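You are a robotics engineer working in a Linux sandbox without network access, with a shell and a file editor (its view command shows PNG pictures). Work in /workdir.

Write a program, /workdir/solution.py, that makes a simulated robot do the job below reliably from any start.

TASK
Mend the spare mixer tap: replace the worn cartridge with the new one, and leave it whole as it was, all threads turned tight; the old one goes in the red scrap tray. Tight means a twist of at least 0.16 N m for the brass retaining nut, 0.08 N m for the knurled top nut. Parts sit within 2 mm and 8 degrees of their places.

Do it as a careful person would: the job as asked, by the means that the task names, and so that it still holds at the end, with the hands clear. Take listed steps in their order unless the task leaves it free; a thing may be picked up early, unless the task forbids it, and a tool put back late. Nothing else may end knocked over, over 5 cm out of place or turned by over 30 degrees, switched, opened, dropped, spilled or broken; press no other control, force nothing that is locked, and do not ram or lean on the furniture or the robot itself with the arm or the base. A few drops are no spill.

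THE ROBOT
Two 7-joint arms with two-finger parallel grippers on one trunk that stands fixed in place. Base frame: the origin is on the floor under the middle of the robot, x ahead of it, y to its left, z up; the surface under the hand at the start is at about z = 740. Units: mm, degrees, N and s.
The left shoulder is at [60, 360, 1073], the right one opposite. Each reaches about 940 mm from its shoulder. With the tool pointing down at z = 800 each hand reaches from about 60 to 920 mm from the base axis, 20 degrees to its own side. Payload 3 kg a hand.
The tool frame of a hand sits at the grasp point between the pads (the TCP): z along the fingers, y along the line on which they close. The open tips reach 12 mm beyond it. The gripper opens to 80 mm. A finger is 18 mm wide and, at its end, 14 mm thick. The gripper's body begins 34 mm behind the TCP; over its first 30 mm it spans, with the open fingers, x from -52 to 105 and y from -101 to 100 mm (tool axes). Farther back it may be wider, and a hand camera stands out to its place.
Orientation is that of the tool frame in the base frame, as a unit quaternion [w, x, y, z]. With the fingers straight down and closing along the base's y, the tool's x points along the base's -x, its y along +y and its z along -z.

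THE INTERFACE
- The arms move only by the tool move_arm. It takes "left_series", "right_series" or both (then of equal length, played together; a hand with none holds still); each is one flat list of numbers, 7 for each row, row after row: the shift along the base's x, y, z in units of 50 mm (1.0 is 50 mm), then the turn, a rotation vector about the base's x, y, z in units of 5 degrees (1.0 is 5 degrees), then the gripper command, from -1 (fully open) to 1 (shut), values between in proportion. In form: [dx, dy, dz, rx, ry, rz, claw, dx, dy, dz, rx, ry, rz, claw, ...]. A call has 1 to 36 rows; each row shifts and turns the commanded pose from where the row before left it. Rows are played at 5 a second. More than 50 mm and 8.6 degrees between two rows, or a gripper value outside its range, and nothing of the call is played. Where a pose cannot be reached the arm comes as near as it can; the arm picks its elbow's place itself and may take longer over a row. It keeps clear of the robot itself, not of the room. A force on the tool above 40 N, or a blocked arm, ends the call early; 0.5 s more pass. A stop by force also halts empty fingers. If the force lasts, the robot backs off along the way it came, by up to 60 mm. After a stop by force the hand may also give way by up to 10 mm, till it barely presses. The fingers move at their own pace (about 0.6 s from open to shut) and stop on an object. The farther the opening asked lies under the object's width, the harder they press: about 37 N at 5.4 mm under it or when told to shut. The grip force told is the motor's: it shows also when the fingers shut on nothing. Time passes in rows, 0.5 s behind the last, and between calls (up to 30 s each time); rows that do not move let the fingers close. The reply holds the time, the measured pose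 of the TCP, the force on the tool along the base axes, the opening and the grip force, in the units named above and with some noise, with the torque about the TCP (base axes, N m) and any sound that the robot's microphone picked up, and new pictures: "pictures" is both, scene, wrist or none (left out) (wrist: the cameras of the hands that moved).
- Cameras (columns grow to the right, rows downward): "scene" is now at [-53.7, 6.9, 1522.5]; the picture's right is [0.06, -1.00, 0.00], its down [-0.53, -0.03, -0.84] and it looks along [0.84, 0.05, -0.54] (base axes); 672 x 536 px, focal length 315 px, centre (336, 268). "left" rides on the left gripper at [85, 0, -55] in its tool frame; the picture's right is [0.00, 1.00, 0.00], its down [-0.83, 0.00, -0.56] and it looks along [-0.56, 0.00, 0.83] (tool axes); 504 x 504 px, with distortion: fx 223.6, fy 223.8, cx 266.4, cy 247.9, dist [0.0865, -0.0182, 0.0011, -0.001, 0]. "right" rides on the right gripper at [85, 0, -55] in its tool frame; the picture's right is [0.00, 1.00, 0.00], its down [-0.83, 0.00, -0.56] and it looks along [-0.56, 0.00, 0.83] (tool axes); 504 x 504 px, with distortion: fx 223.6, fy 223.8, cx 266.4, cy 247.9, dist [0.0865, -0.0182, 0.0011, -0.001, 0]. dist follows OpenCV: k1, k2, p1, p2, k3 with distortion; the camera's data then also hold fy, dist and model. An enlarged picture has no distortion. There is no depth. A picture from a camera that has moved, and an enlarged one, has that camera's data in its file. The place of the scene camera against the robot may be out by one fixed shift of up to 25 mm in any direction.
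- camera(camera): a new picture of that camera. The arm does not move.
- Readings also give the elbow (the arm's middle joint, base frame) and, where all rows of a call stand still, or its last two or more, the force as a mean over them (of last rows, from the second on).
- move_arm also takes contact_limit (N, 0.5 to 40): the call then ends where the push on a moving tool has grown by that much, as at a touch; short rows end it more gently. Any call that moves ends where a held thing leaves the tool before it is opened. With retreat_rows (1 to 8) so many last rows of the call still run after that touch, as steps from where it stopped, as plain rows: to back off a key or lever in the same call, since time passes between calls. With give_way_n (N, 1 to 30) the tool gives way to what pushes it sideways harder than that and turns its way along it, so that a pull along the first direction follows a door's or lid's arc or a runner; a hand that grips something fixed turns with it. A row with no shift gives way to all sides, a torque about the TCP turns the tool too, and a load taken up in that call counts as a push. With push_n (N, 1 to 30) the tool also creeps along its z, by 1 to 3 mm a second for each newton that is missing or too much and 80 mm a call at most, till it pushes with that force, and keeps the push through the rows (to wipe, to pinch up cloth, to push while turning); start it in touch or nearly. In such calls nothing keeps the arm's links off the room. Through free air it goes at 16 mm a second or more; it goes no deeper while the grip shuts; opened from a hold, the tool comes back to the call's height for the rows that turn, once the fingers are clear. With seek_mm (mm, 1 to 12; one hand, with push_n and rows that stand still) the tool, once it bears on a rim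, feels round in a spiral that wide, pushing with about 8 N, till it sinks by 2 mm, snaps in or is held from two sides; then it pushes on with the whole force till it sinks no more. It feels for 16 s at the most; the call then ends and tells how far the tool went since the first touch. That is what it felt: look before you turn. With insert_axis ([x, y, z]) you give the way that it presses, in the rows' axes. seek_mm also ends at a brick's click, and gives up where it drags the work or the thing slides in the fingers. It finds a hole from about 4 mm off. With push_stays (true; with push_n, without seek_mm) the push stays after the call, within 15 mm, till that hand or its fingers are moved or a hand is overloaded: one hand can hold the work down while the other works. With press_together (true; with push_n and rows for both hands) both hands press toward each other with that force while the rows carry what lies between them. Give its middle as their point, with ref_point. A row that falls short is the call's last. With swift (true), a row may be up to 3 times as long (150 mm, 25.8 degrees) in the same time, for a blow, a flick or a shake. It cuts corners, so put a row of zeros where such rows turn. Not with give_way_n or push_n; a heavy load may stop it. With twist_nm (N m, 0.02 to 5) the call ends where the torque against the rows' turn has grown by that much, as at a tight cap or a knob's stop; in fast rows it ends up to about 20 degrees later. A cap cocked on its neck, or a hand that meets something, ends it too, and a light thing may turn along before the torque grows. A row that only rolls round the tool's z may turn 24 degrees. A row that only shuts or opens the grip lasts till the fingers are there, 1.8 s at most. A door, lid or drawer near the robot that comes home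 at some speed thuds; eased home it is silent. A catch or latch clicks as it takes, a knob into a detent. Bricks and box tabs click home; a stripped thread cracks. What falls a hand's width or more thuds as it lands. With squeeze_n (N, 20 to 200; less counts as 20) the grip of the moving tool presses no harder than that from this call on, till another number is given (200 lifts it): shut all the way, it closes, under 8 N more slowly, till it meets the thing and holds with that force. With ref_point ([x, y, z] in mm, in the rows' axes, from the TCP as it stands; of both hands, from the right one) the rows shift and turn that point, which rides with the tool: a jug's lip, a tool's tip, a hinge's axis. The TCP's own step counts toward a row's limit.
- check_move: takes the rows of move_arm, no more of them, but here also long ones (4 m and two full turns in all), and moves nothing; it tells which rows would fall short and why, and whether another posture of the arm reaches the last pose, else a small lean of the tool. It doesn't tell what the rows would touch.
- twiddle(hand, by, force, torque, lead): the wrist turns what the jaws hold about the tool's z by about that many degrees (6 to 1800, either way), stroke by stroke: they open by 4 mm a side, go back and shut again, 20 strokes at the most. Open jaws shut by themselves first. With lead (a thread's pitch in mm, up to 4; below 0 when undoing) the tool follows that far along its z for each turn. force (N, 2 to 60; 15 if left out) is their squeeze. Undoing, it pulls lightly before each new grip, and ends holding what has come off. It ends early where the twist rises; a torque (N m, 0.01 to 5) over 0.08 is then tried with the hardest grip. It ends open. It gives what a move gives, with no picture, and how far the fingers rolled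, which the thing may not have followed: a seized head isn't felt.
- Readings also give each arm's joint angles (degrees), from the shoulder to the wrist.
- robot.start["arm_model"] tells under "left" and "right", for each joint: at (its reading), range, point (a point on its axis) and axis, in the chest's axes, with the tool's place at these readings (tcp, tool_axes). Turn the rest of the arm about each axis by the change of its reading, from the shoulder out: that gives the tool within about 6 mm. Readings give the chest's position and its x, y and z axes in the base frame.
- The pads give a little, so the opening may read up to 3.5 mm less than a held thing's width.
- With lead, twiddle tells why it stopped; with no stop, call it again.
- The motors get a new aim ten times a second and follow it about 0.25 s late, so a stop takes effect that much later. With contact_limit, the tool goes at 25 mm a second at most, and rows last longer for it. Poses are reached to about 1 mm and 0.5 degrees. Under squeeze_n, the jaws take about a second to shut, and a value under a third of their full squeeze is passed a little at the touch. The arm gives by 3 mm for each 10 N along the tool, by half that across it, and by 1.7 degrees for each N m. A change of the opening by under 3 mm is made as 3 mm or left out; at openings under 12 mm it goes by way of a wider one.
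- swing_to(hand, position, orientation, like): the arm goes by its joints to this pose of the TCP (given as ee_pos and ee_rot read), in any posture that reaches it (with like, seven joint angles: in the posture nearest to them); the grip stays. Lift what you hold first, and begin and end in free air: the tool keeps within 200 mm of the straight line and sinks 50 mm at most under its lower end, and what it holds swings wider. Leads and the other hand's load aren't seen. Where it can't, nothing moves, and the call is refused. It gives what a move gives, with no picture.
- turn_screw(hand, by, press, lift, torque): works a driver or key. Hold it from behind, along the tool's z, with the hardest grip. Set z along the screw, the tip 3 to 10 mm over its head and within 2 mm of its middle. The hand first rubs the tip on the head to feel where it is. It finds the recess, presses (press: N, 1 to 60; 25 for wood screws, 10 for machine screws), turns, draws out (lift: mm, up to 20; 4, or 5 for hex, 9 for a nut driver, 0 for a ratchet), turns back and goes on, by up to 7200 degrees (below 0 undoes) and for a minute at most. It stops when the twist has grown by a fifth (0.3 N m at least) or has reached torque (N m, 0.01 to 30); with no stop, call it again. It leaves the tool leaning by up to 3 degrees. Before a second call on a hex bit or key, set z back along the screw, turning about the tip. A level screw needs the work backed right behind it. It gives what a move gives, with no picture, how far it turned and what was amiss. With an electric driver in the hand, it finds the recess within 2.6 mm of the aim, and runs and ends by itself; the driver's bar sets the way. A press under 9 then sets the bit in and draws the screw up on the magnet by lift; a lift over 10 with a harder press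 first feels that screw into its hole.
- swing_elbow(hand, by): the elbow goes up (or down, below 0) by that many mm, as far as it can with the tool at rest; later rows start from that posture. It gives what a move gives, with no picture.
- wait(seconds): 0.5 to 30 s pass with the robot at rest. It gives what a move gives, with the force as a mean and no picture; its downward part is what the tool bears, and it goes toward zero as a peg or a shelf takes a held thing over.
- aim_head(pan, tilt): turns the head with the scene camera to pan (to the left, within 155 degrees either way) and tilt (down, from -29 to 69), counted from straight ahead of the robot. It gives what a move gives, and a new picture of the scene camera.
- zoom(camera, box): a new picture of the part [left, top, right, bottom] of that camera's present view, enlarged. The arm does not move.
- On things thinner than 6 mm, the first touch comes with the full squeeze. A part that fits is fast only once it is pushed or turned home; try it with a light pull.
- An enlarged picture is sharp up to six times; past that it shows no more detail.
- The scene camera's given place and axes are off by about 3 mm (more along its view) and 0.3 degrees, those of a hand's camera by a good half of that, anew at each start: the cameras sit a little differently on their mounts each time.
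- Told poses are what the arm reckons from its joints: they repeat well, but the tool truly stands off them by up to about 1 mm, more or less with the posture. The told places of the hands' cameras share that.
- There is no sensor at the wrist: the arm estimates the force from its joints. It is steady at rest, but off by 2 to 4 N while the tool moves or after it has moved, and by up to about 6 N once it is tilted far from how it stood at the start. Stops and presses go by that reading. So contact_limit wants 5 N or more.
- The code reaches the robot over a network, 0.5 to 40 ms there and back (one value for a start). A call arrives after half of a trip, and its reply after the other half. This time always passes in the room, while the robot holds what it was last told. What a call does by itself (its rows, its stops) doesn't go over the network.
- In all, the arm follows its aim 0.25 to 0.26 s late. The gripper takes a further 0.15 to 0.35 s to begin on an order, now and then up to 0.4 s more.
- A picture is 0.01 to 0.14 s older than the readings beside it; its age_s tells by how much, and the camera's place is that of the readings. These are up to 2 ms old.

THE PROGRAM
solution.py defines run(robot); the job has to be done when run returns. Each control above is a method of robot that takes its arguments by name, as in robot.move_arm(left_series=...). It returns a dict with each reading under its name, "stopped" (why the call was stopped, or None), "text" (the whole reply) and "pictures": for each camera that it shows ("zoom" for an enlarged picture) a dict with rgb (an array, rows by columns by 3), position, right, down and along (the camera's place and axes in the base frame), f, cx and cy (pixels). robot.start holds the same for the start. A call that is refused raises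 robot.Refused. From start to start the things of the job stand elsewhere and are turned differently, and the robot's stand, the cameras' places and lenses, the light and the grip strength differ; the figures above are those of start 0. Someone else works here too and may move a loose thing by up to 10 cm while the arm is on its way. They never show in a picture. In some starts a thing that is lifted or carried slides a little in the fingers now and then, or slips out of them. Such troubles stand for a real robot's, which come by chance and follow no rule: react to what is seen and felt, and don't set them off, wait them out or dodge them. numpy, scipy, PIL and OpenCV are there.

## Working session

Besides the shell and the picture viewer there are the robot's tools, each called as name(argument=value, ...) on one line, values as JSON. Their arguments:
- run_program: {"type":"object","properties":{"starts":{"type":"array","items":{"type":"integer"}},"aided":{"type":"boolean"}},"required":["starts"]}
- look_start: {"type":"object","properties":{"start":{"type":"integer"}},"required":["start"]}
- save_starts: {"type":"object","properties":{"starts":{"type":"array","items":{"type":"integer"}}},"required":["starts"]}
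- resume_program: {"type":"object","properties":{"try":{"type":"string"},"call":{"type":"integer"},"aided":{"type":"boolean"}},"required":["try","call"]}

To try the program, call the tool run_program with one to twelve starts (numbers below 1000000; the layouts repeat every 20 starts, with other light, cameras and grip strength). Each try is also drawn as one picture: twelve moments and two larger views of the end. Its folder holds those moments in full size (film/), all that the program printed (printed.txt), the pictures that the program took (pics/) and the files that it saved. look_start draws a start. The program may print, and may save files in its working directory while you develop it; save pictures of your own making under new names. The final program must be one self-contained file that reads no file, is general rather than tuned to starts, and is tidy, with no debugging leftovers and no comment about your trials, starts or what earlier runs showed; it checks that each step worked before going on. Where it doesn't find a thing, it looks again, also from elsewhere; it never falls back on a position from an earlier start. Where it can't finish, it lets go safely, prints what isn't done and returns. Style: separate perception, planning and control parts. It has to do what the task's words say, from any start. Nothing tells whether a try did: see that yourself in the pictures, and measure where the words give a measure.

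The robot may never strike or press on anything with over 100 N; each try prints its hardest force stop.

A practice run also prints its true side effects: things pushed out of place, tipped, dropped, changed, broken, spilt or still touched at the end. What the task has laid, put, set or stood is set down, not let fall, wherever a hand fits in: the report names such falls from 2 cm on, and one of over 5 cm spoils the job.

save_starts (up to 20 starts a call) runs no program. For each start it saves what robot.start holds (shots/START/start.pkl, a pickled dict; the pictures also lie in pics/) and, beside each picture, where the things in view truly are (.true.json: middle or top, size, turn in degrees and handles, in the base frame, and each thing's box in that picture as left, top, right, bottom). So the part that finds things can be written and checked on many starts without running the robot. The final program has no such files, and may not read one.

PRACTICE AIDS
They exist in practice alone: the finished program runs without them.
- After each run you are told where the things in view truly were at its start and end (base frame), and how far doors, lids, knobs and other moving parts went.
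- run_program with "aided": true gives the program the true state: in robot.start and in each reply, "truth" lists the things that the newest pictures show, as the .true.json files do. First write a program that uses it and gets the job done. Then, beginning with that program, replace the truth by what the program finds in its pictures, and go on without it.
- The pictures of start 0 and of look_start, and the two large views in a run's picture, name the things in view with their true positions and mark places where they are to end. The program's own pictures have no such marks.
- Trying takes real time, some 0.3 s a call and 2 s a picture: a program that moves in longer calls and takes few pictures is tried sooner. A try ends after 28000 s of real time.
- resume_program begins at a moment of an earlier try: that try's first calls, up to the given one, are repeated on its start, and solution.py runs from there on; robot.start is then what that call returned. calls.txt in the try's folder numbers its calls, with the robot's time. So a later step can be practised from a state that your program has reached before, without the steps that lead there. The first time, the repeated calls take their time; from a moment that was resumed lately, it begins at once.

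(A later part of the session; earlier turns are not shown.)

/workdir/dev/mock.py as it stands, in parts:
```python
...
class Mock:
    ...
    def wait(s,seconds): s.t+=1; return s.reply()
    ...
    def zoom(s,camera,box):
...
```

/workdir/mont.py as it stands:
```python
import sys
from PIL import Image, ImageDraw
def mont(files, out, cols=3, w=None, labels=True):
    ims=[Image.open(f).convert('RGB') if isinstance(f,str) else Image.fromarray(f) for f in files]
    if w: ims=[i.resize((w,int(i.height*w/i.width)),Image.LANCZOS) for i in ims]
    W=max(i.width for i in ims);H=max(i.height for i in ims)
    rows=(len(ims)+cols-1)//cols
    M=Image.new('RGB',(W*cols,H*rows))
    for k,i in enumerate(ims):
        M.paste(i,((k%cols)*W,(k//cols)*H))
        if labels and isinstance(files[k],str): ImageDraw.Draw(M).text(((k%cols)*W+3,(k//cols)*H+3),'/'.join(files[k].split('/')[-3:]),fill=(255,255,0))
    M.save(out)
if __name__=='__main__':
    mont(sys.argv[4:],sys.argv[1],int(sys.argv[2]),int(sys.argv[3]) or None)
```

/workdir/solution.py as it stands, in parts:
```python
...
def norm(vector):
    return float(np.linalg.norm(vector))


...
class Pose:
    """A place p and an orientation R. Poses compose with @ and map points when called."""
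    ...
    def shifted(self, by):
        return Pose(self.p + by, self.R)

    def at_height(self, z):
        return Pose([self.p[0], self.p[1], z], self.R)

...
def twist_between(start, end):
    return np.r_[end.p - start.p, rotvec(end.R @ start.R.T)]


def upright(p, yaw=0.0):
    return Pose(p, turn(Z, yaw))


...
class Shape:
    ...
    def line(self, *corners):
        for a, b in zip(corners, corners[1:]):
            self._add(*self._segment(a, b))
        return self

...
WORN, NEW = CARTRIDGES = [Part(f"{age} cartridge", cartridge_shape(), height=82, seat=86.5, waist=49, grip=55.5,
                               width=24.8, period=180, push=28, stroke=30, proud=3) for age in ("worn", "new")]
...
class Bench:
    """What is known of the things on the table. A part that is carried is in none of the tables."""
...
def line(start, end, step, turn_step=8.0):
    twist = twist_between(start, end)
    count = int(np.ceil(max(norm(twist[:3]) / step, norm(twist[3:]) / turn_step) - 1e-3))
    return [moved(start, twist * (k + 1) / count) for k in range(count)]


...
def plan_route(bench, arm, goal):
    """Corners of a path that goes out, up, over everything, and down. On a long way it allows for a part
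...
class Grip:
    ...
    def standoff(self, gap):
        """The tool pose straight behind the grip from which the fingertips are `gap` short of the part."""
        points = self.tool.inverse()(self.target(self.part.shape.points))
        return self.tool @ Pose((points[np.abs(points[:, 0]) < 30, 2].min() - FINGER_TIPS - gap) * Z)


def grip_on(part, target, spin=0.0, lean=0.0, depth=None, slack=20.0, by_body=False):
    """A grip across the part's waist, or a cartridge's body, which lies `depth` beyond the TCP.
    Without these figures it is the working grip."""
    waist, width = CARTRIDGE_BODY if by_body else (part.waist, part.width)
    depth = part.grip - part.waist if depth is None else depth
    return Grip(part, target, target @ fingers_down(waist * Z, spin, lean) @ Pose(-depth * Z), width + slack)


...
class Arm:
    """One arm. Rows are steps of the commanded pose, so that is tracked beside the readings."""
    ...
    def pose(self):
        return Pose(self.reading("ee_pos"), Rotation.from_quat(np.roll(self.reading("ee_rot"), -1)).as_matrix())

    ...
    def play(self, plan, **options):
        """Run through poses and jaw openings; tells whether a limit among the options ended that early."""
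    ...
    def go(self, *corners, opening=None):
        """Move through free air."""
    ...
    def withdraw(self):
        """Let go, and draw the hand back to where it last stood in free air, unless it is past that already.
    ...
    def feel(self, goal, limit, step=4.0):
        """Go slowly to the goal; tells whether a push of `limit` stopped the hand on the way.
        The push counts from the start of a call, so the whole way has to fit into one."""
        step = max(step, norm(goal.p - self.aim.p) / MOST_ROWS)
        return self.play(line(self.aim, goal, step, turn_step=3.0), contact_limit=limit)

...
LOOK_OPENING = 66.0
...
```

View /workdir/tmp/m.png

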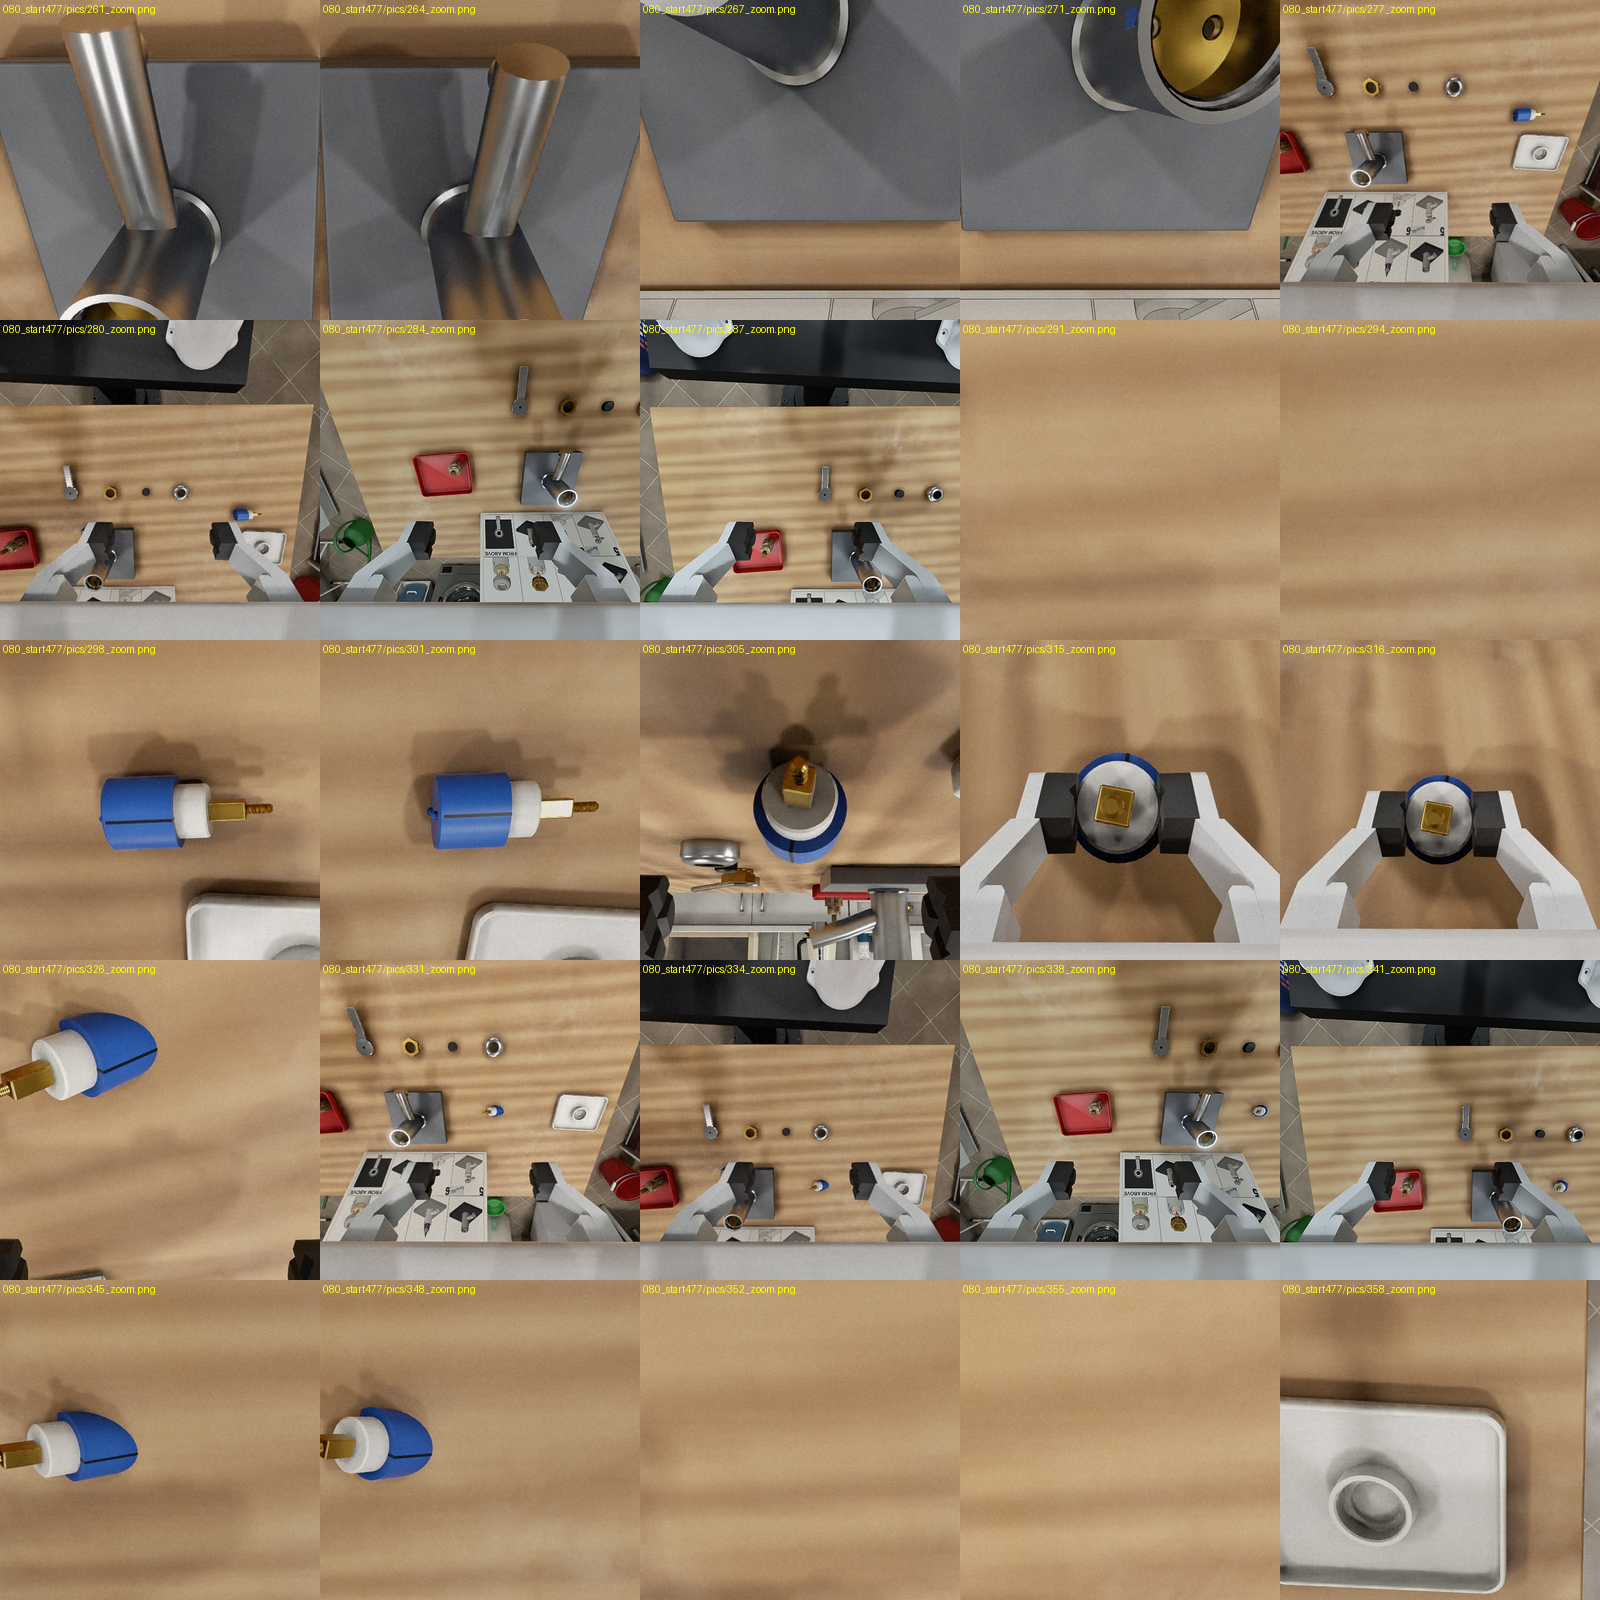

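```bash
cd /workdir && cat build.sh && sed -n 1,143p src/30_parts.py
```

```text
#!/bin/bash
# build.sh [final | dev [extra.py] ]
cd /workdir
if [ "$1" = final ]; then cat src/*.py > solution.py; else cat src/*.py dev/wrap.py $2 > solution.py; fi
python3 -m py_compile solution.py && python3 -c "import solution" && wc -l solution.py


def pads_shape(opening):
    """The sharp edges of the grooved finger pads, in the tool's frame."""
    shape, half, back, thickness = Shape(0.5), 8.83, -5.1, 9.43
    for side in (1, -1):
        def at(x, inset, z):
            return x, side * (opening / 2 + inset), z
        shape.line(*[at(x, inset, back) for x, inset in
                     ((half, 8.4), (half, 0), (2.15, 0), (0, 1.5), (-2.15, 0), (-half, 0), (-half, 8.4))])
        shape.line(at(-half, 0, back), at(-half, 0, 1.7)).line(at(half, thickness, back), at(half, thickness, 7.4))
        shape.line(at(6.83, 0.5, 11.43), at(6.83, 8.4, 11.65))
    return shape


def finger_boxes(opening):
    return [((-9.3, 9.3), sorted(side * (opening / 2 + y) for y in ys), zs) for side in (1, -1)
            for ys, zs in (((0, 14.5), (-5.5, FINGER_TIPS)), ((9, 27), (-17, -5)), ((14, 42), (-34, -17)))]


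def gripper_shape(opening):
    shape = Shape()
    for box in (((-52, 10), (-101, 101), (-90, -33)), *finger_boxes(opening)):
        shape.box(*box, edges=False)
    return shape


def cartridge_shape():
    shape = Shape(1.0).cylinder(17.5, 3.5, 36).cylinder(13, 36, 50.2).cylinder(2.45, 68.6, 80.5)
    shape.rings((17.5, 3.5), (17.5, 36), (13, 36), (13, 50.2), (1.5, 82)).box((-4.4, 4.4), (-4.4, 4.4), (51, 68.6))
    for side in (1, -1):
        shape.line((-2.5, side * 10.5, 2.5), (-1.4, side * 10.5, 0), (1.4, side * 10.5, 0), (2.5, side * 10.5, 2.5))
        for x in (0.7, -0.7):
            shape.line((x, side * 13, 36), (x, side * 17.5, 36), (x, side * 17.5, 6))
    return shape


def brass_nut_shape():
    corners = [turn(Z, a)[:2, 0] * 19 / np.cos(np.pi / 6) for a in range(0, 360, 60)]
    shape = Shape(1.0).prism(corners, 6, 17, bore=13.45).lathe((19.3, 0), (20, 1), (20, 6), bore=13.45)
    return shape.rings((13.45, 17), (13.45, 0.7)).rings((19.3, 0), (14.3, 0), from_below=True)


def dome_shape():
    shape = Shape(1.0).cylinder(24.5, 0, 10.75, bore=23.15).shoulder(24.5, 15.5, 4.75, bore=22.5)
    shape.lathe((22.5, 14.5), (19.7, 15.5), bore=16).lathe((19.7, 15.4), (12.6, 18), bore=12.45)
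    return shape.rings((12.45, 18), (24.5, 0)).rings((23.15, 0), (22.5, 12.4), from_below=True)


def lever_shape():
    handle = Shape().box((-84, -19), (-9.5, 9.5), (-6, 0), edges=False)
    for z in (0, -6):
        handle.line((-20, -9.5, z), (-84, -9.5, z), (-84, 9.5, z), (-20, 9.5, z))
    hub = Shape(1.0).cylinder(21, 0.5, 12.4).lathe((21, 12.4), (19.5, 14))
    hub.loop((4.8, 4.8, 0), (-4.8, 4.8, 0), (-4.8, -4.8, 0), (4.8, -4.8, 0))
    return hub.rings((21, 0.5), (21, 12.4), (19.5, 14), (3, 14)).join(handle, Pose(10 * Z, turn(Y, 7.2)))


def top_nut_shape():
    shape = Shape(0.8).cylinder(11.77, 0, 12.1).lathe((11.77, 12.1), (9.57, 13.65))
    return shape.rings((3.7, 0), (11.77, 0), (11.77, 12.1), (9.57, 13.65))


def tap_neck_shape():
    shape = Shape(1.0).cylinder(24, 100, 128, bore=20.9).lathe((24, 24), (24, 119), bore=17.8)
    return shape.rings((24, 128), (20.9, 128))


def tap_stand_shape():
    spout = Shape(2.0).cylinder(12, 26, 108).rings((12, 108))
    shape = Shape(2.0).box(*np.outer(PLATE, (-1, 1)), (0, PLATE_TOP)).cylinder(24, PLATE_TOP, 100)
    return shape.join(spout, SPOUT)


def tray_shape():
    def outline(rounding, z):
        return np.array([[x * 70.4, y * 54, z] + rounding * turn(Z, 90 * quarter + a)[:, 0]
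                         for quarter, (x, y) in enumerate(((1, 1), (-1, 1), (-1, -1), (1, -1))) for a in (0, 45, 90)])
    foot = outline(8.2, 0)
    return Shape(3.0).loop(*outline(9.6, 24.1)).loop(*foot).prism(foot[:, :2], 0, 24, edges=False)


@dataclass(eq=False)
class Part:
    """A part of the tap. Its frame lies at its foot, on its axis; when fitted it is turned like the tap's."""
    name: str
    shape: Shape
    height: float
    seat: float             # its foot over the tap's foot, when fitted
    waist: float            # the middle of the band that the fingers hold, over its foot
    grip: float             # the TCP over its foot, in the working grip
    width: float            # the jaws' reading on it
    period: float = 0.0     # the turn after which it looks the same; 0 if it is round
    flats: float = 5.0      # the turn between two ways of gripping it
    push: float = 8.0       # the force that it is put on with
    stroke: float = 5.0     # how far before its seat, or its thread, it may begin to resist
    proud: float = 1.0      # how far over its seat it may stand till the next part is on
    snaps: bool = False     # whether it is heard to go home
    pitch: float = 0.0
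    turns: int = 0

    @property
    def middle(self):
        return self.height / 2 * Z

    @property
    def radius(self):
        return max(self.width, self.height) / 2

    @property
    def centroid(self):
        return self.shape.points.mean(0)

    @property
    def length(self):
        return np.ptp(self.shape.points, axis=0).max()


FULL_OPENING, FINGER_TIPS = 80.0, 12.0
PLATE, PLATE_TOP, TAP_RIM, LEAFLET = (84, 79), 23.5, 128.0, 125.0
SPOUT = Pose(56.4 * Z, turn(Y, 15.8 - 90))
TRAY_FLOOR, TRAY_RIM, HOLDER_FLOOR = 4.0, 25.0, 5.0
WORN, NEW = CARTRIDGES = [Part(f"{age} cartridge", cartridge_shape(), height=82, seat=86.5, waist=49, grip=55.5,
                               width=24.8, period=180, push=28, stroke=30, proud=3) for age in ("worn", "new")]
CARTRIDGE_BODY = 20.0, 34.5         # the middle of a cartridge's thick end over its foot, and the jaws' reading on it
ON_EDGE, ROCKS_BACK = 11.0, 34.0    # a cartridge's lean when it rests on its edge, and the most that it rights itself from
BRASS_NUT = Part("brass nut", brass_nut_shape(), height=17, seat=123, waist=11, grip=19.5, width=37.5,
                 period=60, flats=30, pitch=1.5, turns=3)
DOME = Part("dome cover", dome_shape(), height=18, seat=128.5, waist=5.5, grip=13.5, width=48.0,
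            push=24, stroke=8, snaps=True)
LEVER = Part("lever", lever_shape(), height=14, seat=147, waist=6.5, grip=13.8, width=41.5,
             period=360, flats=180, push=14, stroke=7, proud=2.5)
HANDLE_DROOP = 7.8                  # the slope of the lever's handle when the hub stands on its rim
TOP_NUT = Part("top nut", top_nut_shape(), height=14, seat=161, waist=6.5, grip=15.5, width=22.6, pitch=0.8, turns=4)
ASSEMBLED = {part: Pose(part.seat * Z) for part in (WORN, BRASS_NUT, DOME, LEVER, TOP_NUT)}
TRAY_SHAPE = tray_shape()


def tap_shape(fitted, with_stand):
    shape = tap_neck_shape().join(tap_stand_shape(), edges=with_stand)
    for part in fitted:
        shape.join(part.shape, fitted[part])
    return shape
```

```bash
cd /workdir && cat src/55_eye.py
```

```text
# ======================================================================== perception: recognition

class Eye:
    """A hand camera. It sits a little off its told place, which the finger pads reveal."""

    def __init__(self, robot, arm):
        self.robot, self.arm, self.lens = robot, arm, robot.start["pictures"][arm.side]
        told = Pose(self.lens["position"], np.array([self.lens[axis] for axis in ("right", "down", "along")]).T)
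        self.mount = arm.pose.inverse() @ told

    def calibrate(self):
        self.arm.settle()
        tool, opening = self.arm.pose, self.arm.width
        views = [self.look(tool(side * (opening / 2 + 4) * Y), 22, Shape()) for side in (1, -1)]
        fit = search(views, pads_shape(opening), [tool], [7 * X, 7 * Y, 7 * Z], SHIFTS, step=0.8)
        if fit.score > 0.6:
            self.mount = fit.pose.inverse() @ views[0].camera
        return fit.score > 0.6

    def pixel(self, point):
        x, y, depth = (self.arm.pose @ self.mount).inverse()(point)
        ray = np.array([x, y]) / max(depth, 20.0)
        square, (k1, k2) = min(ray @ ray, 2.0), self.lens.get("dist", (0, 0))[:2]
        return self.lens["f"] * ray * (1 + k1 * square + k2 * square ** 2) + (self.lens["cx"], self.lens["cy"]), depth

    def look(self, point, radius, blocker=None):
        """A picture of what lies within `radius` of a point, taken with the arm at rest."""
        self.arm.settle()
        size = np.array(self.lens["rgb"].shape[1::-1])
        centre, depth = self.pixel(point)
        half = int(np.clip(radius * self.lens["f"] / max(depth, 20.0), size.min() / 12, size.min() / 2 - 8))
        centre = np.clip(np.round(centre), half, size - half)
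        box = [int(edge) for edge in (*(centre - half), *(centre + half))]
        picture = self.robot.zoom(camera=self.arm.side, box=box)["pictures"]["zoom"]
        return View(picture, self.arm.pose @ self.mount, blocker or self.hand_shape(self.arm.load))

    def hand_shape(self, load=None):
        shape = Shape().join(gripper_shape(self.arm.width), self.arm.pose)
        return shape.join(load.shape, self.arm.pose @ self.arm.load_pose) if load else shape

    def finger_corners(self):
        return [self.arm.pose(list(itertools.product(*box))) for box in finger_boxes(self.arm.width)]

    def held_pose(self):
        """The pose of the held part in the tool's frame, or None if the picture does not show it."""
        self.arm.settle()
        part, tool = self.arm.load, self.arm.pose
        expected, (across, closing, along) = tool @ self.arm.load_pose, tool.R.T
        view = self.look(expected(part.middle), part.radius + 12, self.hand_shape())
        freedoms = SHIFTS + [np.r_[0, 0, 0, axis] for axis in (closing, expected.R[:, 2])[:2 if part.period else 1]]
        fit = turned_to_handle(view, part, search([view], part.shape, [expected], [2 * across, 2 * along], freedoms, step=1.0))
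        if fit.score < CLEAR:
            view, pivot, slide = self.look(tool(10 * Z), 0.6 * part.length + 15, self.hand_shape()), tool(6 * Z), part.height / 8
            guesses = [Pose(pivot + slide * along, turn(closing, swing)) @ expected.shifted(-pivot) @ upright(0 * Z, spin)
                       for swing in range(-180, 180, 6) for spin in steps(40 * (part is LEVER), 8)]
            found = search([view], part.shape, guesses, [10 * across, (9 + slide) * along], ANYHOW, keep=8)
            fit = found if found.score > fit.score + 0.08 else fit
        return tool.inverse() @ fit.pose if fit.score > LIKELY else None


def sweep(view, shape, poses, radius, step, freedoms=(SHIFT_X, SHIFT_Y, TURN_Z), keep=5):
    """The best fit within `radius` of any of the poses on their level; the area is searched in tiles."""
    tile = radius / np.ceil(radius / (25 * step))
    places = np.arange(tile - radius, radius, 2 * tile)
    guesses = [pose.shifted([x, y, 0]) for pose in poses for x in places for y in places]
    return search([view], shape, guesses, [tile * X, tile * Y], freedoms, step, keep)


def spun(pose, span, step):
    return [Pose(pose.p, turn(Z, a) @ pose.R) for a in steps(span, step)]


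def is_red(r, g, b):
    return ((r + 8) * (b + 8) > 1.6 * (g + 8) ** 2) & (r > 1.4 * b + 5)


def is_blue(r, g, b):
    return (b > 1.8 * r + 5) & (b > 1.45 * g + 5)


def patches(view, colour, z, smallest, largest):
    """The middles of the coloured patches whose area in square mm would be in range on the level z."""
    mask = colour(*cv2.blur(view.rgb, (3, 3)).astype(float).transpose(2, 0, 1)).astype(np.uint8)
    _, _, stats, centres = cv2.connectedComponentsWithStats(cv2.morphologyEx(mask, cv2.MORPH_CLOSE, np.ones((5, 5))))
    places = [(view.on_level(centre, z), area) for centre, area in zip(centres[1:], stats[1:, cv2.CC_STAT_AREA])]
    return [p for p, area in places if smallest < area / view.pixels_per_mm(p) ** 2 < largest]


def clutter(view, spot, reference):
    """Zero where the picture shows a disc of bare table like that at `reference`, up to 1 elsewhere."""
    disc = np.array([(x, y, 0) for x in steps(48, 2) for y in steps(48, 2) if np.hypot(x, y) <= 48])
    image = np.log(cv2.blur(view.rgb, (5, 5)).astype(np.float32) + 20)
    change = sample(image, view.project(spot + disc)) - np.median(sample(image, view.project(reference + disc)), 0)
    odd = (np.ptp(change, axis=1) > 0.22) | (np.abs(change.mean(1)) > 0.7)
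    return float(np.where(view.shows(spot + disc), odd, 0.3).mean())


def turned_to_marks(view, pose):
    """A cartridge's pose, spun so that its two dark marks lie where the picture shows them."""
    mark = np.array([(0, 17.5, z) for z in range(14, 36)] + [(0, r, 36) for r in np.linspace(13.7, 16.8, 8)])
    points = np.array([mark @ turn(Z, a).T for a in range(360)]).reshape(-1, 3)
    hidden = NEW.shape.hides(points, pose.inverse()(view.camera.p)) | view.blocker.hides(pose(points), view.camera.p)
    light = np.log(sample(view.rgb, view.project(pose(points))).sum(1) + 30.0)
    light = np.where(hidden, np.nan, light).reshape(360, -1)
    darkness = np.nansum(np.clip(np.minimum(np.roll(light, 5, 0), np.roll(light, -5, 0)) - light - 0.1, 0, 1), axis=1)
    darkness = sum(np.roll(darkness, shift) for shift in (-1, 0, 1, 179, 180, 181))
    return pose @ upright(0 * Z, wrap(darkness.argmax(), 180))


def turned_to_handle(view, part, fit):
    """A fit of the lever, spun round its hub to where the picture shows the handle."""
    def support(pose):
        outline = view.outline(part.shape, pose)
        return (edge_offsets(view, pose, outline, 3)[1] - 0.5).sum() if len(outline[0]) else 0

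    if part is not LEVER:
        return fit
    fit = best(fit, search([view], part.shape, [fit.pose], [2 * X, 2 * Y, 2 * Z], ANYHOW, step=0.7))
    spins = sorted((fit.pose @ upright(0 * Z, spin) for spin in np.arange(0, 360, 1.5)), key=support)
    fits = [fit, *(refine([view], part.shape, pose, ANYHOW, slack=0.5) for pose in spins[-4:])]
    return max(fits, key=lambda found: support(found.pose))


def fit_part(view, part, guess, span=2.5, rise=0.0):
    """A part that stands about as guessed, though it may be turned, lean a little, or sit up to `rise` higher."""
    spans, freedoms = [span * X, span * Y, span / 2 * Z], SHIFTS + [TURN_Z]
    fit = search([view], part.shape, [guess], spans, freedoms)
    if fit.score < SURE:
        guesses = spun(guess.shifted(rise / 2 * Z), 30 if part.period or guess.tilt > 20 else 0, 3)
        fit = best(fit, search([view], part.shape, guesses, spans[:2] + [(span + rise) / 2 * Z], freedoms))
    if part is NEW:
        fit = refine([view], part.shape, turned_to_marks(view, fit.pose), freedoms)
    leaning = refine([view], part.shape, fit.pose, ANYHOW, slack=2.5)
    return turned_to_handle(view, part, leaning if leaning.score > fit.score + 0.03 else fit)


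def spot_tap(views, fitted, table):
    shape = tap_shape(fitted, True)
    fit = best(*(sweep(view, shape, spun(Pose(view.on_level(view.middle, table)), 30, 6), 350, 7, SHIFTS + [TURN_Z])
                 for view in views))
    return fit.pose if fit.score > FAINT else None


def spot_tray(eye, overview, table):
    for place in patches(overview, is_red, table + TRAY_RIM / 2, 7000, 40000):
        fit = sweep(eye.look(place, 150), TRAY_SHAPE, spun(Pose(place).at_height(table), 90, 4), 60, 4)
        if fit.score > LIKELY:
            return fit.pose
    return None


def spot_spare(eye, overview, table):
    for place in patches(overview, is_blue, table + 30, 90, 3500):
        view = eye.look(place, 90)
        fit = sweep(view, NEW.shape, spun(Pose(place).at_height(table + HOLDER_FLOOR), 45, 15), 30, 2)
        if fit.score > LIKELY:
            return turned_to_marks(view, fit.pose)
    return None


def measure_stand(eye, fitted, guess):
    """The pose of the whole tap, which may have been pushed aside; None if it is not seen."""
    view, shape = eye.look(guess(50 * Z), 115), tap_shape(fitted, True)
    fit = search([view], shape, [guess], [4 * X, 4 * Y, 4 * Z], SHIFTS + [TURN_Z], step=2)
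    if fit.score < SURE:
        fit = best(fit, search([view], shape, spun(guess, 4, 2), [15 * X, 15 * Y, 15 * Z], SHIFTS + [TURN_Z], step=3))
    if fit.score < LIKELY:
        fit = best(fit, sweep(eye.look(guess.p, 300), shape, spun(guess, 40, 4), 130, 5))
    return fit.pose if fit.score > FAINT else None


def measure_neck(view, fitted, tap):
    """The tap's pose, refined by a close picture of its top if that is clear."""
    fit = search([view], tap_shape(fitted, False), [tap], [X, Y, Z], SHIFTS, step=1)
    return moved(tap, twist_between(tap, fit.pose) / 2) if fit.score > CLEAR and norm(fit.pose.p - tap.p) < 1.5 else tap


def measure_fitted(view, part, fitted, tap):
    """The pose of a part at the top of the tap, home or not; None if it is not there."""
    view.blocker.join(tap_shape({other: pose for other, pose in fitted.items() if other is not part}, False), tap)
    guess = tap @ fitted.get(part, Pose(part.seat * Z))
    sagging = [Pose(guess.p, tap.R @ turn(Y, -sag)) for sag in (2, 5)] if part is LEVER else []
    fit = best(*(fit_part(view, part, pose, rise=part.stroke + 8) for pose in (guess, *sagging)))
    return fit.pose if fit.score > (LIKELY if part in fitted else SURE) else None


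def measure_loose(view, part, known):
    """A part on the table, measured anew. A cartridge may have tipped off its pins onto its edge,
    and the flat parts look much the same upside down, so that is tried too."""
    fit = fit_part(view, part, known, span=9)
    tipped = [Pose(R=turn(Y, lean)) for lean in (ON_EDGE, -ON_EDGE)]
    for change in tipped if part in CARTRIDGES else [Pose(part.height * Z, turn(X, 180))]:
        if fit.score < CLEAR:
            other = fit_part(view, part, known @ change, span=9)
            fit = other if other.score > fit.score + 0.08 else fit
    return squared(part, fit.pose) if fit.score > LIKELY else None


def squared(part, pose):
    """The pose made level, where the part stands nearly flat on its foot or its head."""
    axis = pose.R[:, 2] * np.sign(pose.R[2, 2])
    if angle_between(axis, Z) > 6 or (part is LEVER and pose.tilt > 3):
        return pose
    R = turn(unit(np.cross(axis, Z)), angle_between(axis, Z)) @ pose.R
    return Pose(pose(part.middle) - R @ part.middle, R)


def is_new_cartridge(views, pose):
    """The two cartridges differ only in that the new one has a blue body."""
    points = pose(Shape(4.0).rings(*[(17.5, z) for z in range(8, 34, 4)]).points)
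    return np.mean([is_blue(*sample(view.rgb, view.project(points)).astype(float).T) for view in views]) > 0.15


def attitudes(part, tilts, step):
    """Orientations at these tilts, about `step` degrees apart, without those that look alike."""
    for tilt in tilts:
        headings = np.linspace(0, 360, max(1, round(360 * np.sin(np.radians(tilt)) / step)), endpoint=False)
        spins = np.arange(0, part.period or 1, 60 if part.period == 180 else step)
        yield from (turn(Z, heading) @ turn(Y, tilt) @ turn(Z, spin) for heading in headings for spin in spins)


def resting_attitudes(part, tilt):
    """Orientations in which a part lies on a level: on its foot, its side or its head."""
    if (part, tilt) == (LEVER, 90):
        return [turn(Z, heading) @ turn(Y, -HANDLE_DROOP) @ turn(X, roll) for heading in range(0, 360, 6) for roll in (90, -90)]
    return attitudes(part, [tilt], 6 if part.length > 60 else 12)


def leaning_attitudes(part):
    """Orientations in which a part may lean on something, its top up. The lever is propped at an end or at a side."""
    if part is LEVER:
        leans = [*(turn(Y, slope) for slope in steps(24, 12)), *(turn(X, roll) for roll in (-60, -30, 30, 60))]
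        return [turn(Z, heading) @ lean for heading in range(0, 360, 8) for lean in leans]
    return attitudes(part, range(15, 105, 15), 15)


def fit_stray(views, part, place, levels):
    """A part that lies anyhow near a place: flat on one of the levels, or else leaning on something."""
    def centred(R):
        return Pose(place - R @ part.centroid, R)

    def resting(R, level):
        return centred(R).at_height(level - (part.shape.points @ R[2]).min())

    def attempt(guesses, depth, step):
        fit = search(views, part.shape, guesses, [30 * X, 30 * Y, depth * Z], ANYHOW, step, keep=6)
        spins = np.arange(0, 180, 15) if part.period == 180 else [0]
        pose = best(*(refine(views, part.shape, fit.pose @ upright(0 * Z, spin), ANYHOW, 2.5) for spin in spins)).pose
        sunken = pose(part.shape.points)[:, 2].min() < min(levels) - 7
        return Fit(pose, 0.0) if sunken else judged_singly(views, part.shape, pose)

    fit = best(*(attempt([resting(R, level) for R in resting_attitudes(part, tilt) for level in levels], 2, 2)
                 for tilt in (0, 90, 180)))
    for flip in (turn(X, 0), turn(X, 180)) if fit.score < SURE else ():
        leaning = attempt([centred(flip @ R).shifted(z * Z) for R in leaning_attitudes(part) for z in (-18, 18)], 16, 4)
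        fit = best(fit, Fit(leaning.pose, 0.9 * leaning.score, leaning.count))
    if part in CARTRIDGES and is_new_cartridge(views, fit.pose) != (part is NEW):
        return Fit(fit.pose, 0.0)
    whole = sum(len(part.shape.seen_from(fit.pose.inverse()(view.camera.p))[0]) for view in views)
    return Fit(squared(part, fit.pose), fit.score * min(1.0, fit.count / (0.6 * whole)), fit.count)


def changes(before, now, tap, known):
    """Places on the table, each with its weight, at which a picture differs from an earlier one from the same pose.
    What lies within the outline of one of the known sets of points is left out."""
    def place_of(uv):
        high = now.on_level(uv, table + PLATE_TOP + 20)
        return high if (np.abs(tap.inverse()(high)[:2]) < PLATE).all() else now.on_level(uv, table + 15)

    table = tap.p[2]
    corners = np.float32(now.middle * [(0.5, 0.5), (1.5, 0.5), (1.5, 1.5), (0.5, 1.5)])
    warp = cv2.getPerspectiveTransform(np.float32([before.project(now.on_level(uv, table)) for uv in corners]), corners)
    old = cv2.warpPerspective(before.rgb, warp, now.rgb.shape[1::-1], borderMode=cv2.BORDER_REPLICATE)
    old, new = (cv2.GaussianBlur(np.log(rgb + np.float32(25)), (0, 0), 0.8) for rgb in (old, now.rgb))
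    new -= cv2.medianBlur(np.clip(128.5 + 128 * (new - old), 0, 255).astype(np.uint8), 61) / np.float32(128) - 1
    near = np.ones((3, 3))
    change = np.clip(np.maximum(new - cv2.dilate(old, near), cv2.erode(old, near) - new).max(2) / 0.12 - 1, 0, 1)
    change = cv2.morphologyEx(change, cv2.MORPH_OPEN, near)
    for points in known:
        outline = cv2.convexHull(np.clip(now.project(points), -1e4, 1e4).astype(np.int32))
        cv2.polylines(cv2.fillConvexPoly(change, outline, 0), [outline], True, 0, 11)
    scale = now.pixels_per_mm(now.on_level(now.middle, table))
    density = cv2.GaussianBlur(change, (0, 0), 18 * scale)
    peaks = np.argwhere((density > 0.02) & (density == cv2.dilate(density, np.ones((round(50 * scale),) * 2))))
    places = [(density[row, column], place_of((column, row))) for row, column in peaks]
    return [(weight, place) for weight, place in places if not now.blocker.hides(place[None], now.camera.p)[0]]
```

```bash
cd /workdir && cat > tmp/exp1.py <<'EOF'

def run(robot):
    np.set_printoptions(precision=1, suppress=True)
    arm = Arm(robot, "left"); arm.opening = 0.0
    k=[0]
    def show(tag):
        r=arm.reply
        print(tag, r['clock'], arm.pose.p, 'yaw %.0f tilt %.0f'%(arm.pose.yaw, 180-arm.pose.tilt), r['left_ft_force'], r['left_width'], r.get('stopped'), r.get('heard'))
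        im=robot.zoom(camera='left', box=[140,150,390,400])['pictures']['zoom']['rgb']; k[0]+=1
        cv2.imwrite(f'e{k[0]:02d}_{tag}.jpg', np.asarray(im,np.uint8)[...,::-1])
    show('start')
    top = arm.aim
    arm.feel(top.shifted(-25*Z), 10, 5); show('low')
    for _ in range(6):
        hit = arm.feel(arm.aim.shifted(-1.5*Z), 7, 1); show('step')
        if hit or arm.push>5: break
    else:
        arm.feel(arm.aim.shifted(-12*Z), 7, 1); show('touch')
    w=arm.width
    arm.play([w+3.2]*2); show('ajar')
    arm.play([w+3.2]*2); show('ajar2')
    arm.play([w+19]); show('open')
    arm.play(line(arm.aim, top, 25)); show('up')
    arm.play(line(arm.aim, top@Pose(-50*Z), 25)); show('back')
    arm.reply=robot.wait(seconds=3); show('later')
EOF
cat src/*.py tmp/exp1.py > solution.py
```

```text
(no output)
```

resume_program(try="080_start477", call=274)

```text
start 477: the program ran to its end; ended at 708 s after 27 calls; force stops 0; side effects: none; picture: runs/081_start477/film.png
truly, at the start (base frame, mm): spare mixer tap middle [672.0, 114.0, 804.0], turned -87.0 degrees; new cartridge middle [664.0, 396.0, 786.0], turned -86.0 degrees; tap lever middle [651.0, 113.0, 898.0], turned -87.0 degrees; dome cover middle [684.0, 114.0, 878.0], turned -87.0 degrees; knurled top nut middle [684.0, 114.0, 908.0], turned -87.0 degrees; red scrap tray top [682.0, -201.0, 744.0], turned -83.0 degrees; scrap tray middle [682.0, -201.0, 753.0], turned -83.0 degrees
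truly, at the end (base frame, mm): spare mixer tap middle [673.0, 114.0, 804.0], turned -87.0 degrees; new cartridge middle [664.0, 396.0, 782.0], turned -101.0 degrees; tap lever middle [458.0, -1.0, 752.0], turned -87.0 degrees; brass retaining nut middle [484.0, 120.0, 749.0], turned -87.0 degrees; dome cover middle [474.0, 331.0, 749.0], turned -87.0 degrees; knurled top nut middle [477.0, 226.0, 747.0], turned -86.0 degrees; worn cartridge middle [654.0, -166.0, 786.0], turned -87.0 degrees; red scrap tray top [682.0, -201.0, 744.0], turned -83.0 degrees; spares tray middle [643.0, 600.0, 749.0], turned -91.0 degrees; leaflet middle [907.0, 125.0, 873.0], turned -87.0 degrees
start 692.0 [665.5 400.8 824.7] yaw 90 tilt 55 [1.2, 0.7, -1.7] 24.8 None None
low 693.5 [665.3 400.2 799.8] yaw 90 tilt 55 [1.5, -0.4, -0.5] 24.8 None None
step 694.5 [665.5 400.4 798.1] yaw 90 tilt 55 [2.1, -1.0, 0.1] 24.8 None None
step 695.4 [665.5 400.3 796.4] yaw 90 tilt 55 [1.7, -0.6, 0.9] 24.8 None None
step 696.4 [665.5 400.6 794.8] yaw 90 tilt 55 [2.2, -0.1, -0.5] 24.8 None None
step 697.3 [665.5 400.6 793. ] yaw 90 tilt 55 [1.5, -0.3, -0.2] 24.8 None None
step 698.3 [665.7 400.5 792.6] yaw 90 tilt 55 [1.2, -0.6, 2.3] 24.8 None None
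step 699.2 [665.8 400.5 792.6] yaw 90 tilt 55 [-0.1, -0.9, 6.4] 24.8 None None
ajar 701.1 [665.7 400.6 792.6] yaw 90 tilt 55 [1.0, -0.3, 0.7] 27.8 None None
ajar2 702.0 [665.8 400.6 792.6] yaw 90 tilt 55 [1.1, -0.3, 0.7] 27.8 None None
open 703.0 [665.7 400.6 792.6] yaw 90 tilt 55 [1.2, -0.4, 0.8] 43.8 None None
up 703.9 [665.3 400.9 823.5] yaw 90 tilt 55 [0.6, 1.0, -1.8] 43.8 None None
back 704.8 [665.7 442.2 852.2] yaw 90 tilt 55 [0.9, -0.1, -1.8] 43.8 None None
later 708.4 [665.5 442.1 852.2] yaw 90 tilt 55 [0.4, 0.4, -1.5] 43.8 None None
```

```bash
cd /workdir; python3 mont.py tmp/m.png 5 320 runs/081_start477/e*.jpg
```

```text
(no output)
```

View /workdir/tmp/m.png

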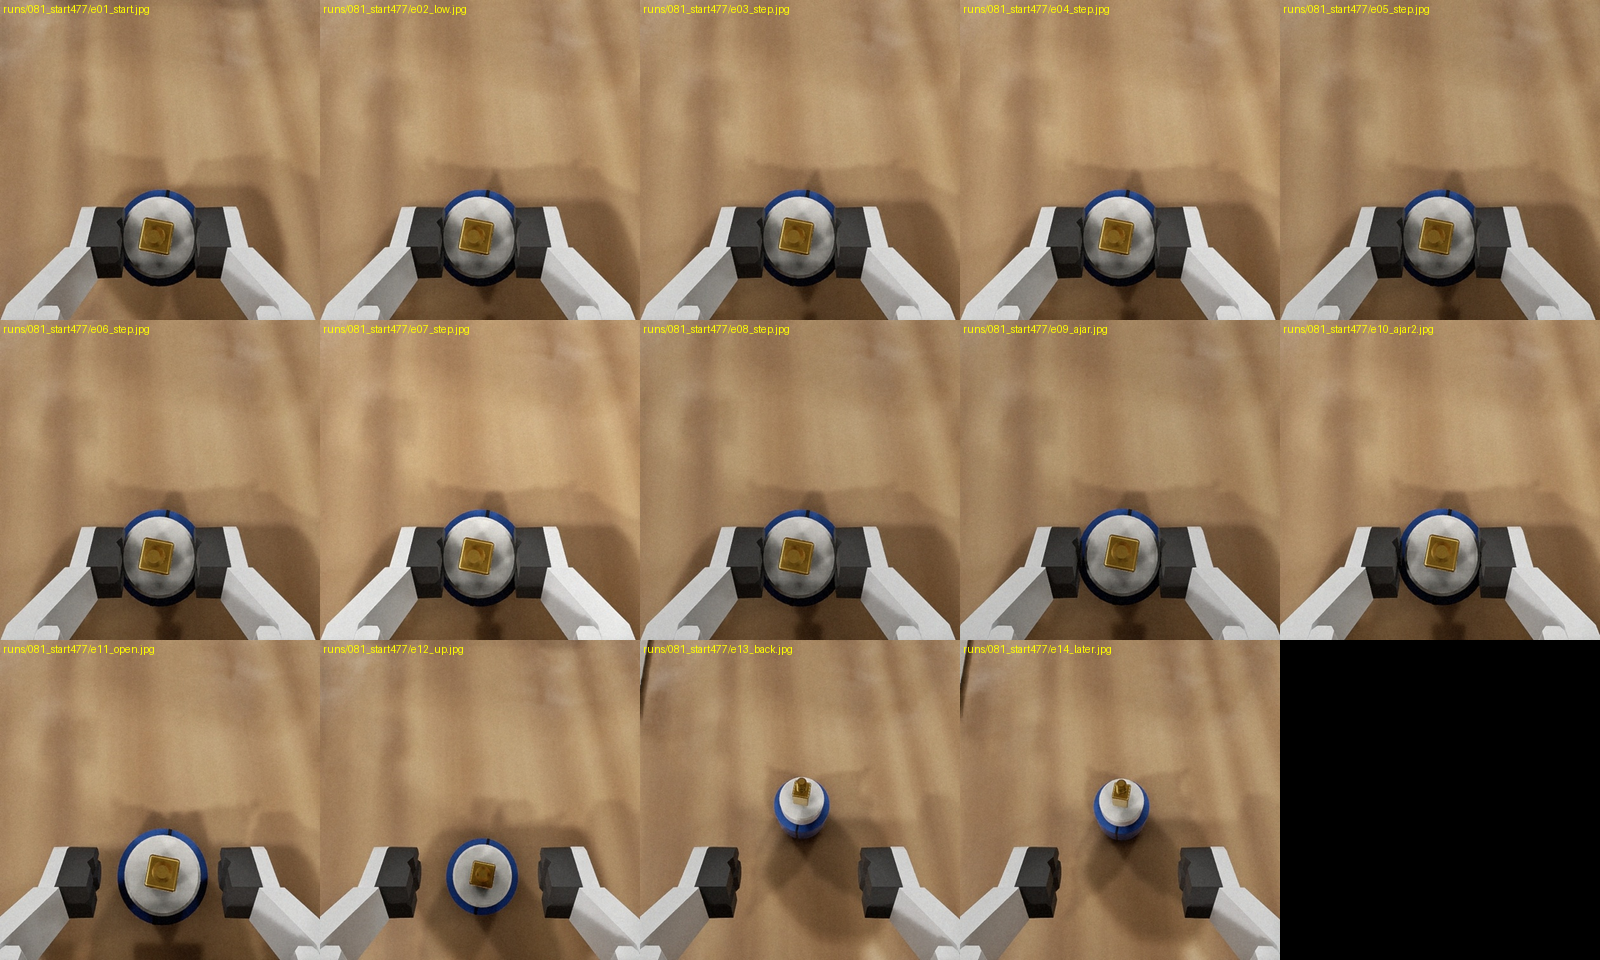

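```bash
cd /workdir && cat > tmp/exp2.py <<'EOF'

def run(robot):
    np.set_printoptions(precision=1, suppress=True)
    arm = Arm(robot, "left"); arm.opening = 0.0
    k=[0]
    def show(tag):
        r=arm.reply
        print(tag, r['clock'], arm.pose.p, 'yaw %.0f tilt %.0f'%(arm.pose.yaw, 180-arm.pose.tilt), r['left_ft_force'], r['left_width'], r.get('stopped'), r.get('heard'))
        im=robot.zoom(camera='left', box=[110,100,420,410])['pictures']['zoom']['rgb']; k[0]+=1
        cv2.imwrite(f'e{k[0]:02d}_{tag}.jpg', np.asarray(im,np.uint8)[...,::-1])
    top = arm.aim
    arm.feel(top.shifted(-25*Z), 10, 5); show('low')
    arm.feel(top.at_height(749), 7, 1); show('touch')
    w=arm.width
    arm.play([w+3.2]*6); show('ajar')
    arm.withdraw(); show('up')
    bench=Bench(tap=upright([684,114,740],3), tray=upright([682,-201,740],97), holder=upright([664,396,745],4), fitted={})
    bench.loose[NEW]=upright([664,396,745],-11)
    goal=grip_on(NEW,bench.loose[NEW]).standoff(20)
    route=plan_route(bench,arm,goal)
    for c in route: print(c.p,c.yaw,c.tilt)
    arm.play([LOOK_OPENING])
    for c in route:
        if norm(twist_between(arm.aim,c))>1: arm.go(c); show('route')
    arm.reply=robot.wait(seconds=3); show('later')
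EOF
cat src/*.py tmp/exp2.py > solution.py
```

```text
(no output)
```

resume_program(try="080_start477", call=274)

```text
start 477: the program ran to its end; ended at 708 s after 15 calls; force stops 0; side effects: none; picture: runs/082_start477/film.png
truly, at the start (base frame, mm): spare mixer tap middle [672.0, 114.0, 804.0], turned -87.0 degrees; new cartridge middle [664.0, 396.0, 786.0], turned -86.0 degrees; tap lever middle [651.0, 113.0, 898.0], turned -87.0 degrees; dome cover middle [684.0, 114.0, 878.0], turned -87.0 degrees; knurled top nut middle [684.0, 114.0, 908.0], turned -87.0 degrees; red scrap tray top [682.0, -201.0, 744.0], turned -83.0 degrees; scrap tray middle [682.0, -201.0, 753.0], turned -83.0 degrees
truly, at the end (base frame, mm): spare mixer tap middle [673.0, 114.0, 804.0], turned -87.0 degrees; new cartridge middle [701.0, 390.0, 768.0], turned -120.0 degrees; tap lever middle [458.0, -1.0, 752.0], turned -87.0 degrees; brass retaining nut middle [484.0, 120.0, 749.0], turned -87.0 degrees; dome cover middle [474.0, 331.0, 749.0], turned -87.0 degrees; knurled top nut middle [477.0, 226.0, 747.0], turned -86.0 degrees; worn cartridge middle [654.0, -166.0, 786.0], turned -87.0 degrees; red scrap tray top [682.0, -201.0, 744.0], turned -83.0 degrees; spares tray middle [643.0, 600.0, 749.0], turned -91.0 degrees; leaflet middle [907.0, 125.0, 873.0], turned -87.0 degrees
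low 693.5 [665.5 400.5 799.5] yaw 90 tilt 55 [1.5, -0.6, -0.4] 24.8 None None
touch 695.8 [665.9 400.5 792.4] yaw 90 tilt 55 [0.9, 0.3, -0.6] 24.8 stopped in row 9 (left hand): the force on the tool changed by as much as was asked; the commanded pose now lies on the row's line, as far along as the tool got None
ajar 697.5 [665.1 400.8 792.6] yaw 90 tilt 55 [1.6, 0.0, -0.4] 27.8 None None
up 699.0 [664.8 401.  825.1] yaw 91 tilt 55 [0.2, -1.0, -0.6] 43.8 None None
[665.5 400.8 824.7] 90.84930502454127 125.02191085223075
[665.5 400.8 854.1] 90.84930502454127 125.02191085223075
[664. 396. 859.] -10.999999999999998 180.0
[664. 396. 859.] -10.999999999999998 180.0
[664. 396. 859.] -10.999999999999998 180.0
route 700.9 [664.1 401.4 853.9] yaw 91 tilt 55 [0.9, -1.4, -1.4] 65.8 None None
route 704.5 [663.7 396.2 859.4] yaw -11 tilt 0 [1.3, 0.1, -0.5] 65.8 None None
later 708.0 [663.6 396.5 858.5] yaw -11 tilt 0 [1.1, 0.2, -1.2] 65.8 None None
```

```bash
cd /workdir; python3 mont.py tmp/m.png 4 400 runs/082_start477/e*.jpg
```

```text
(no output)
```

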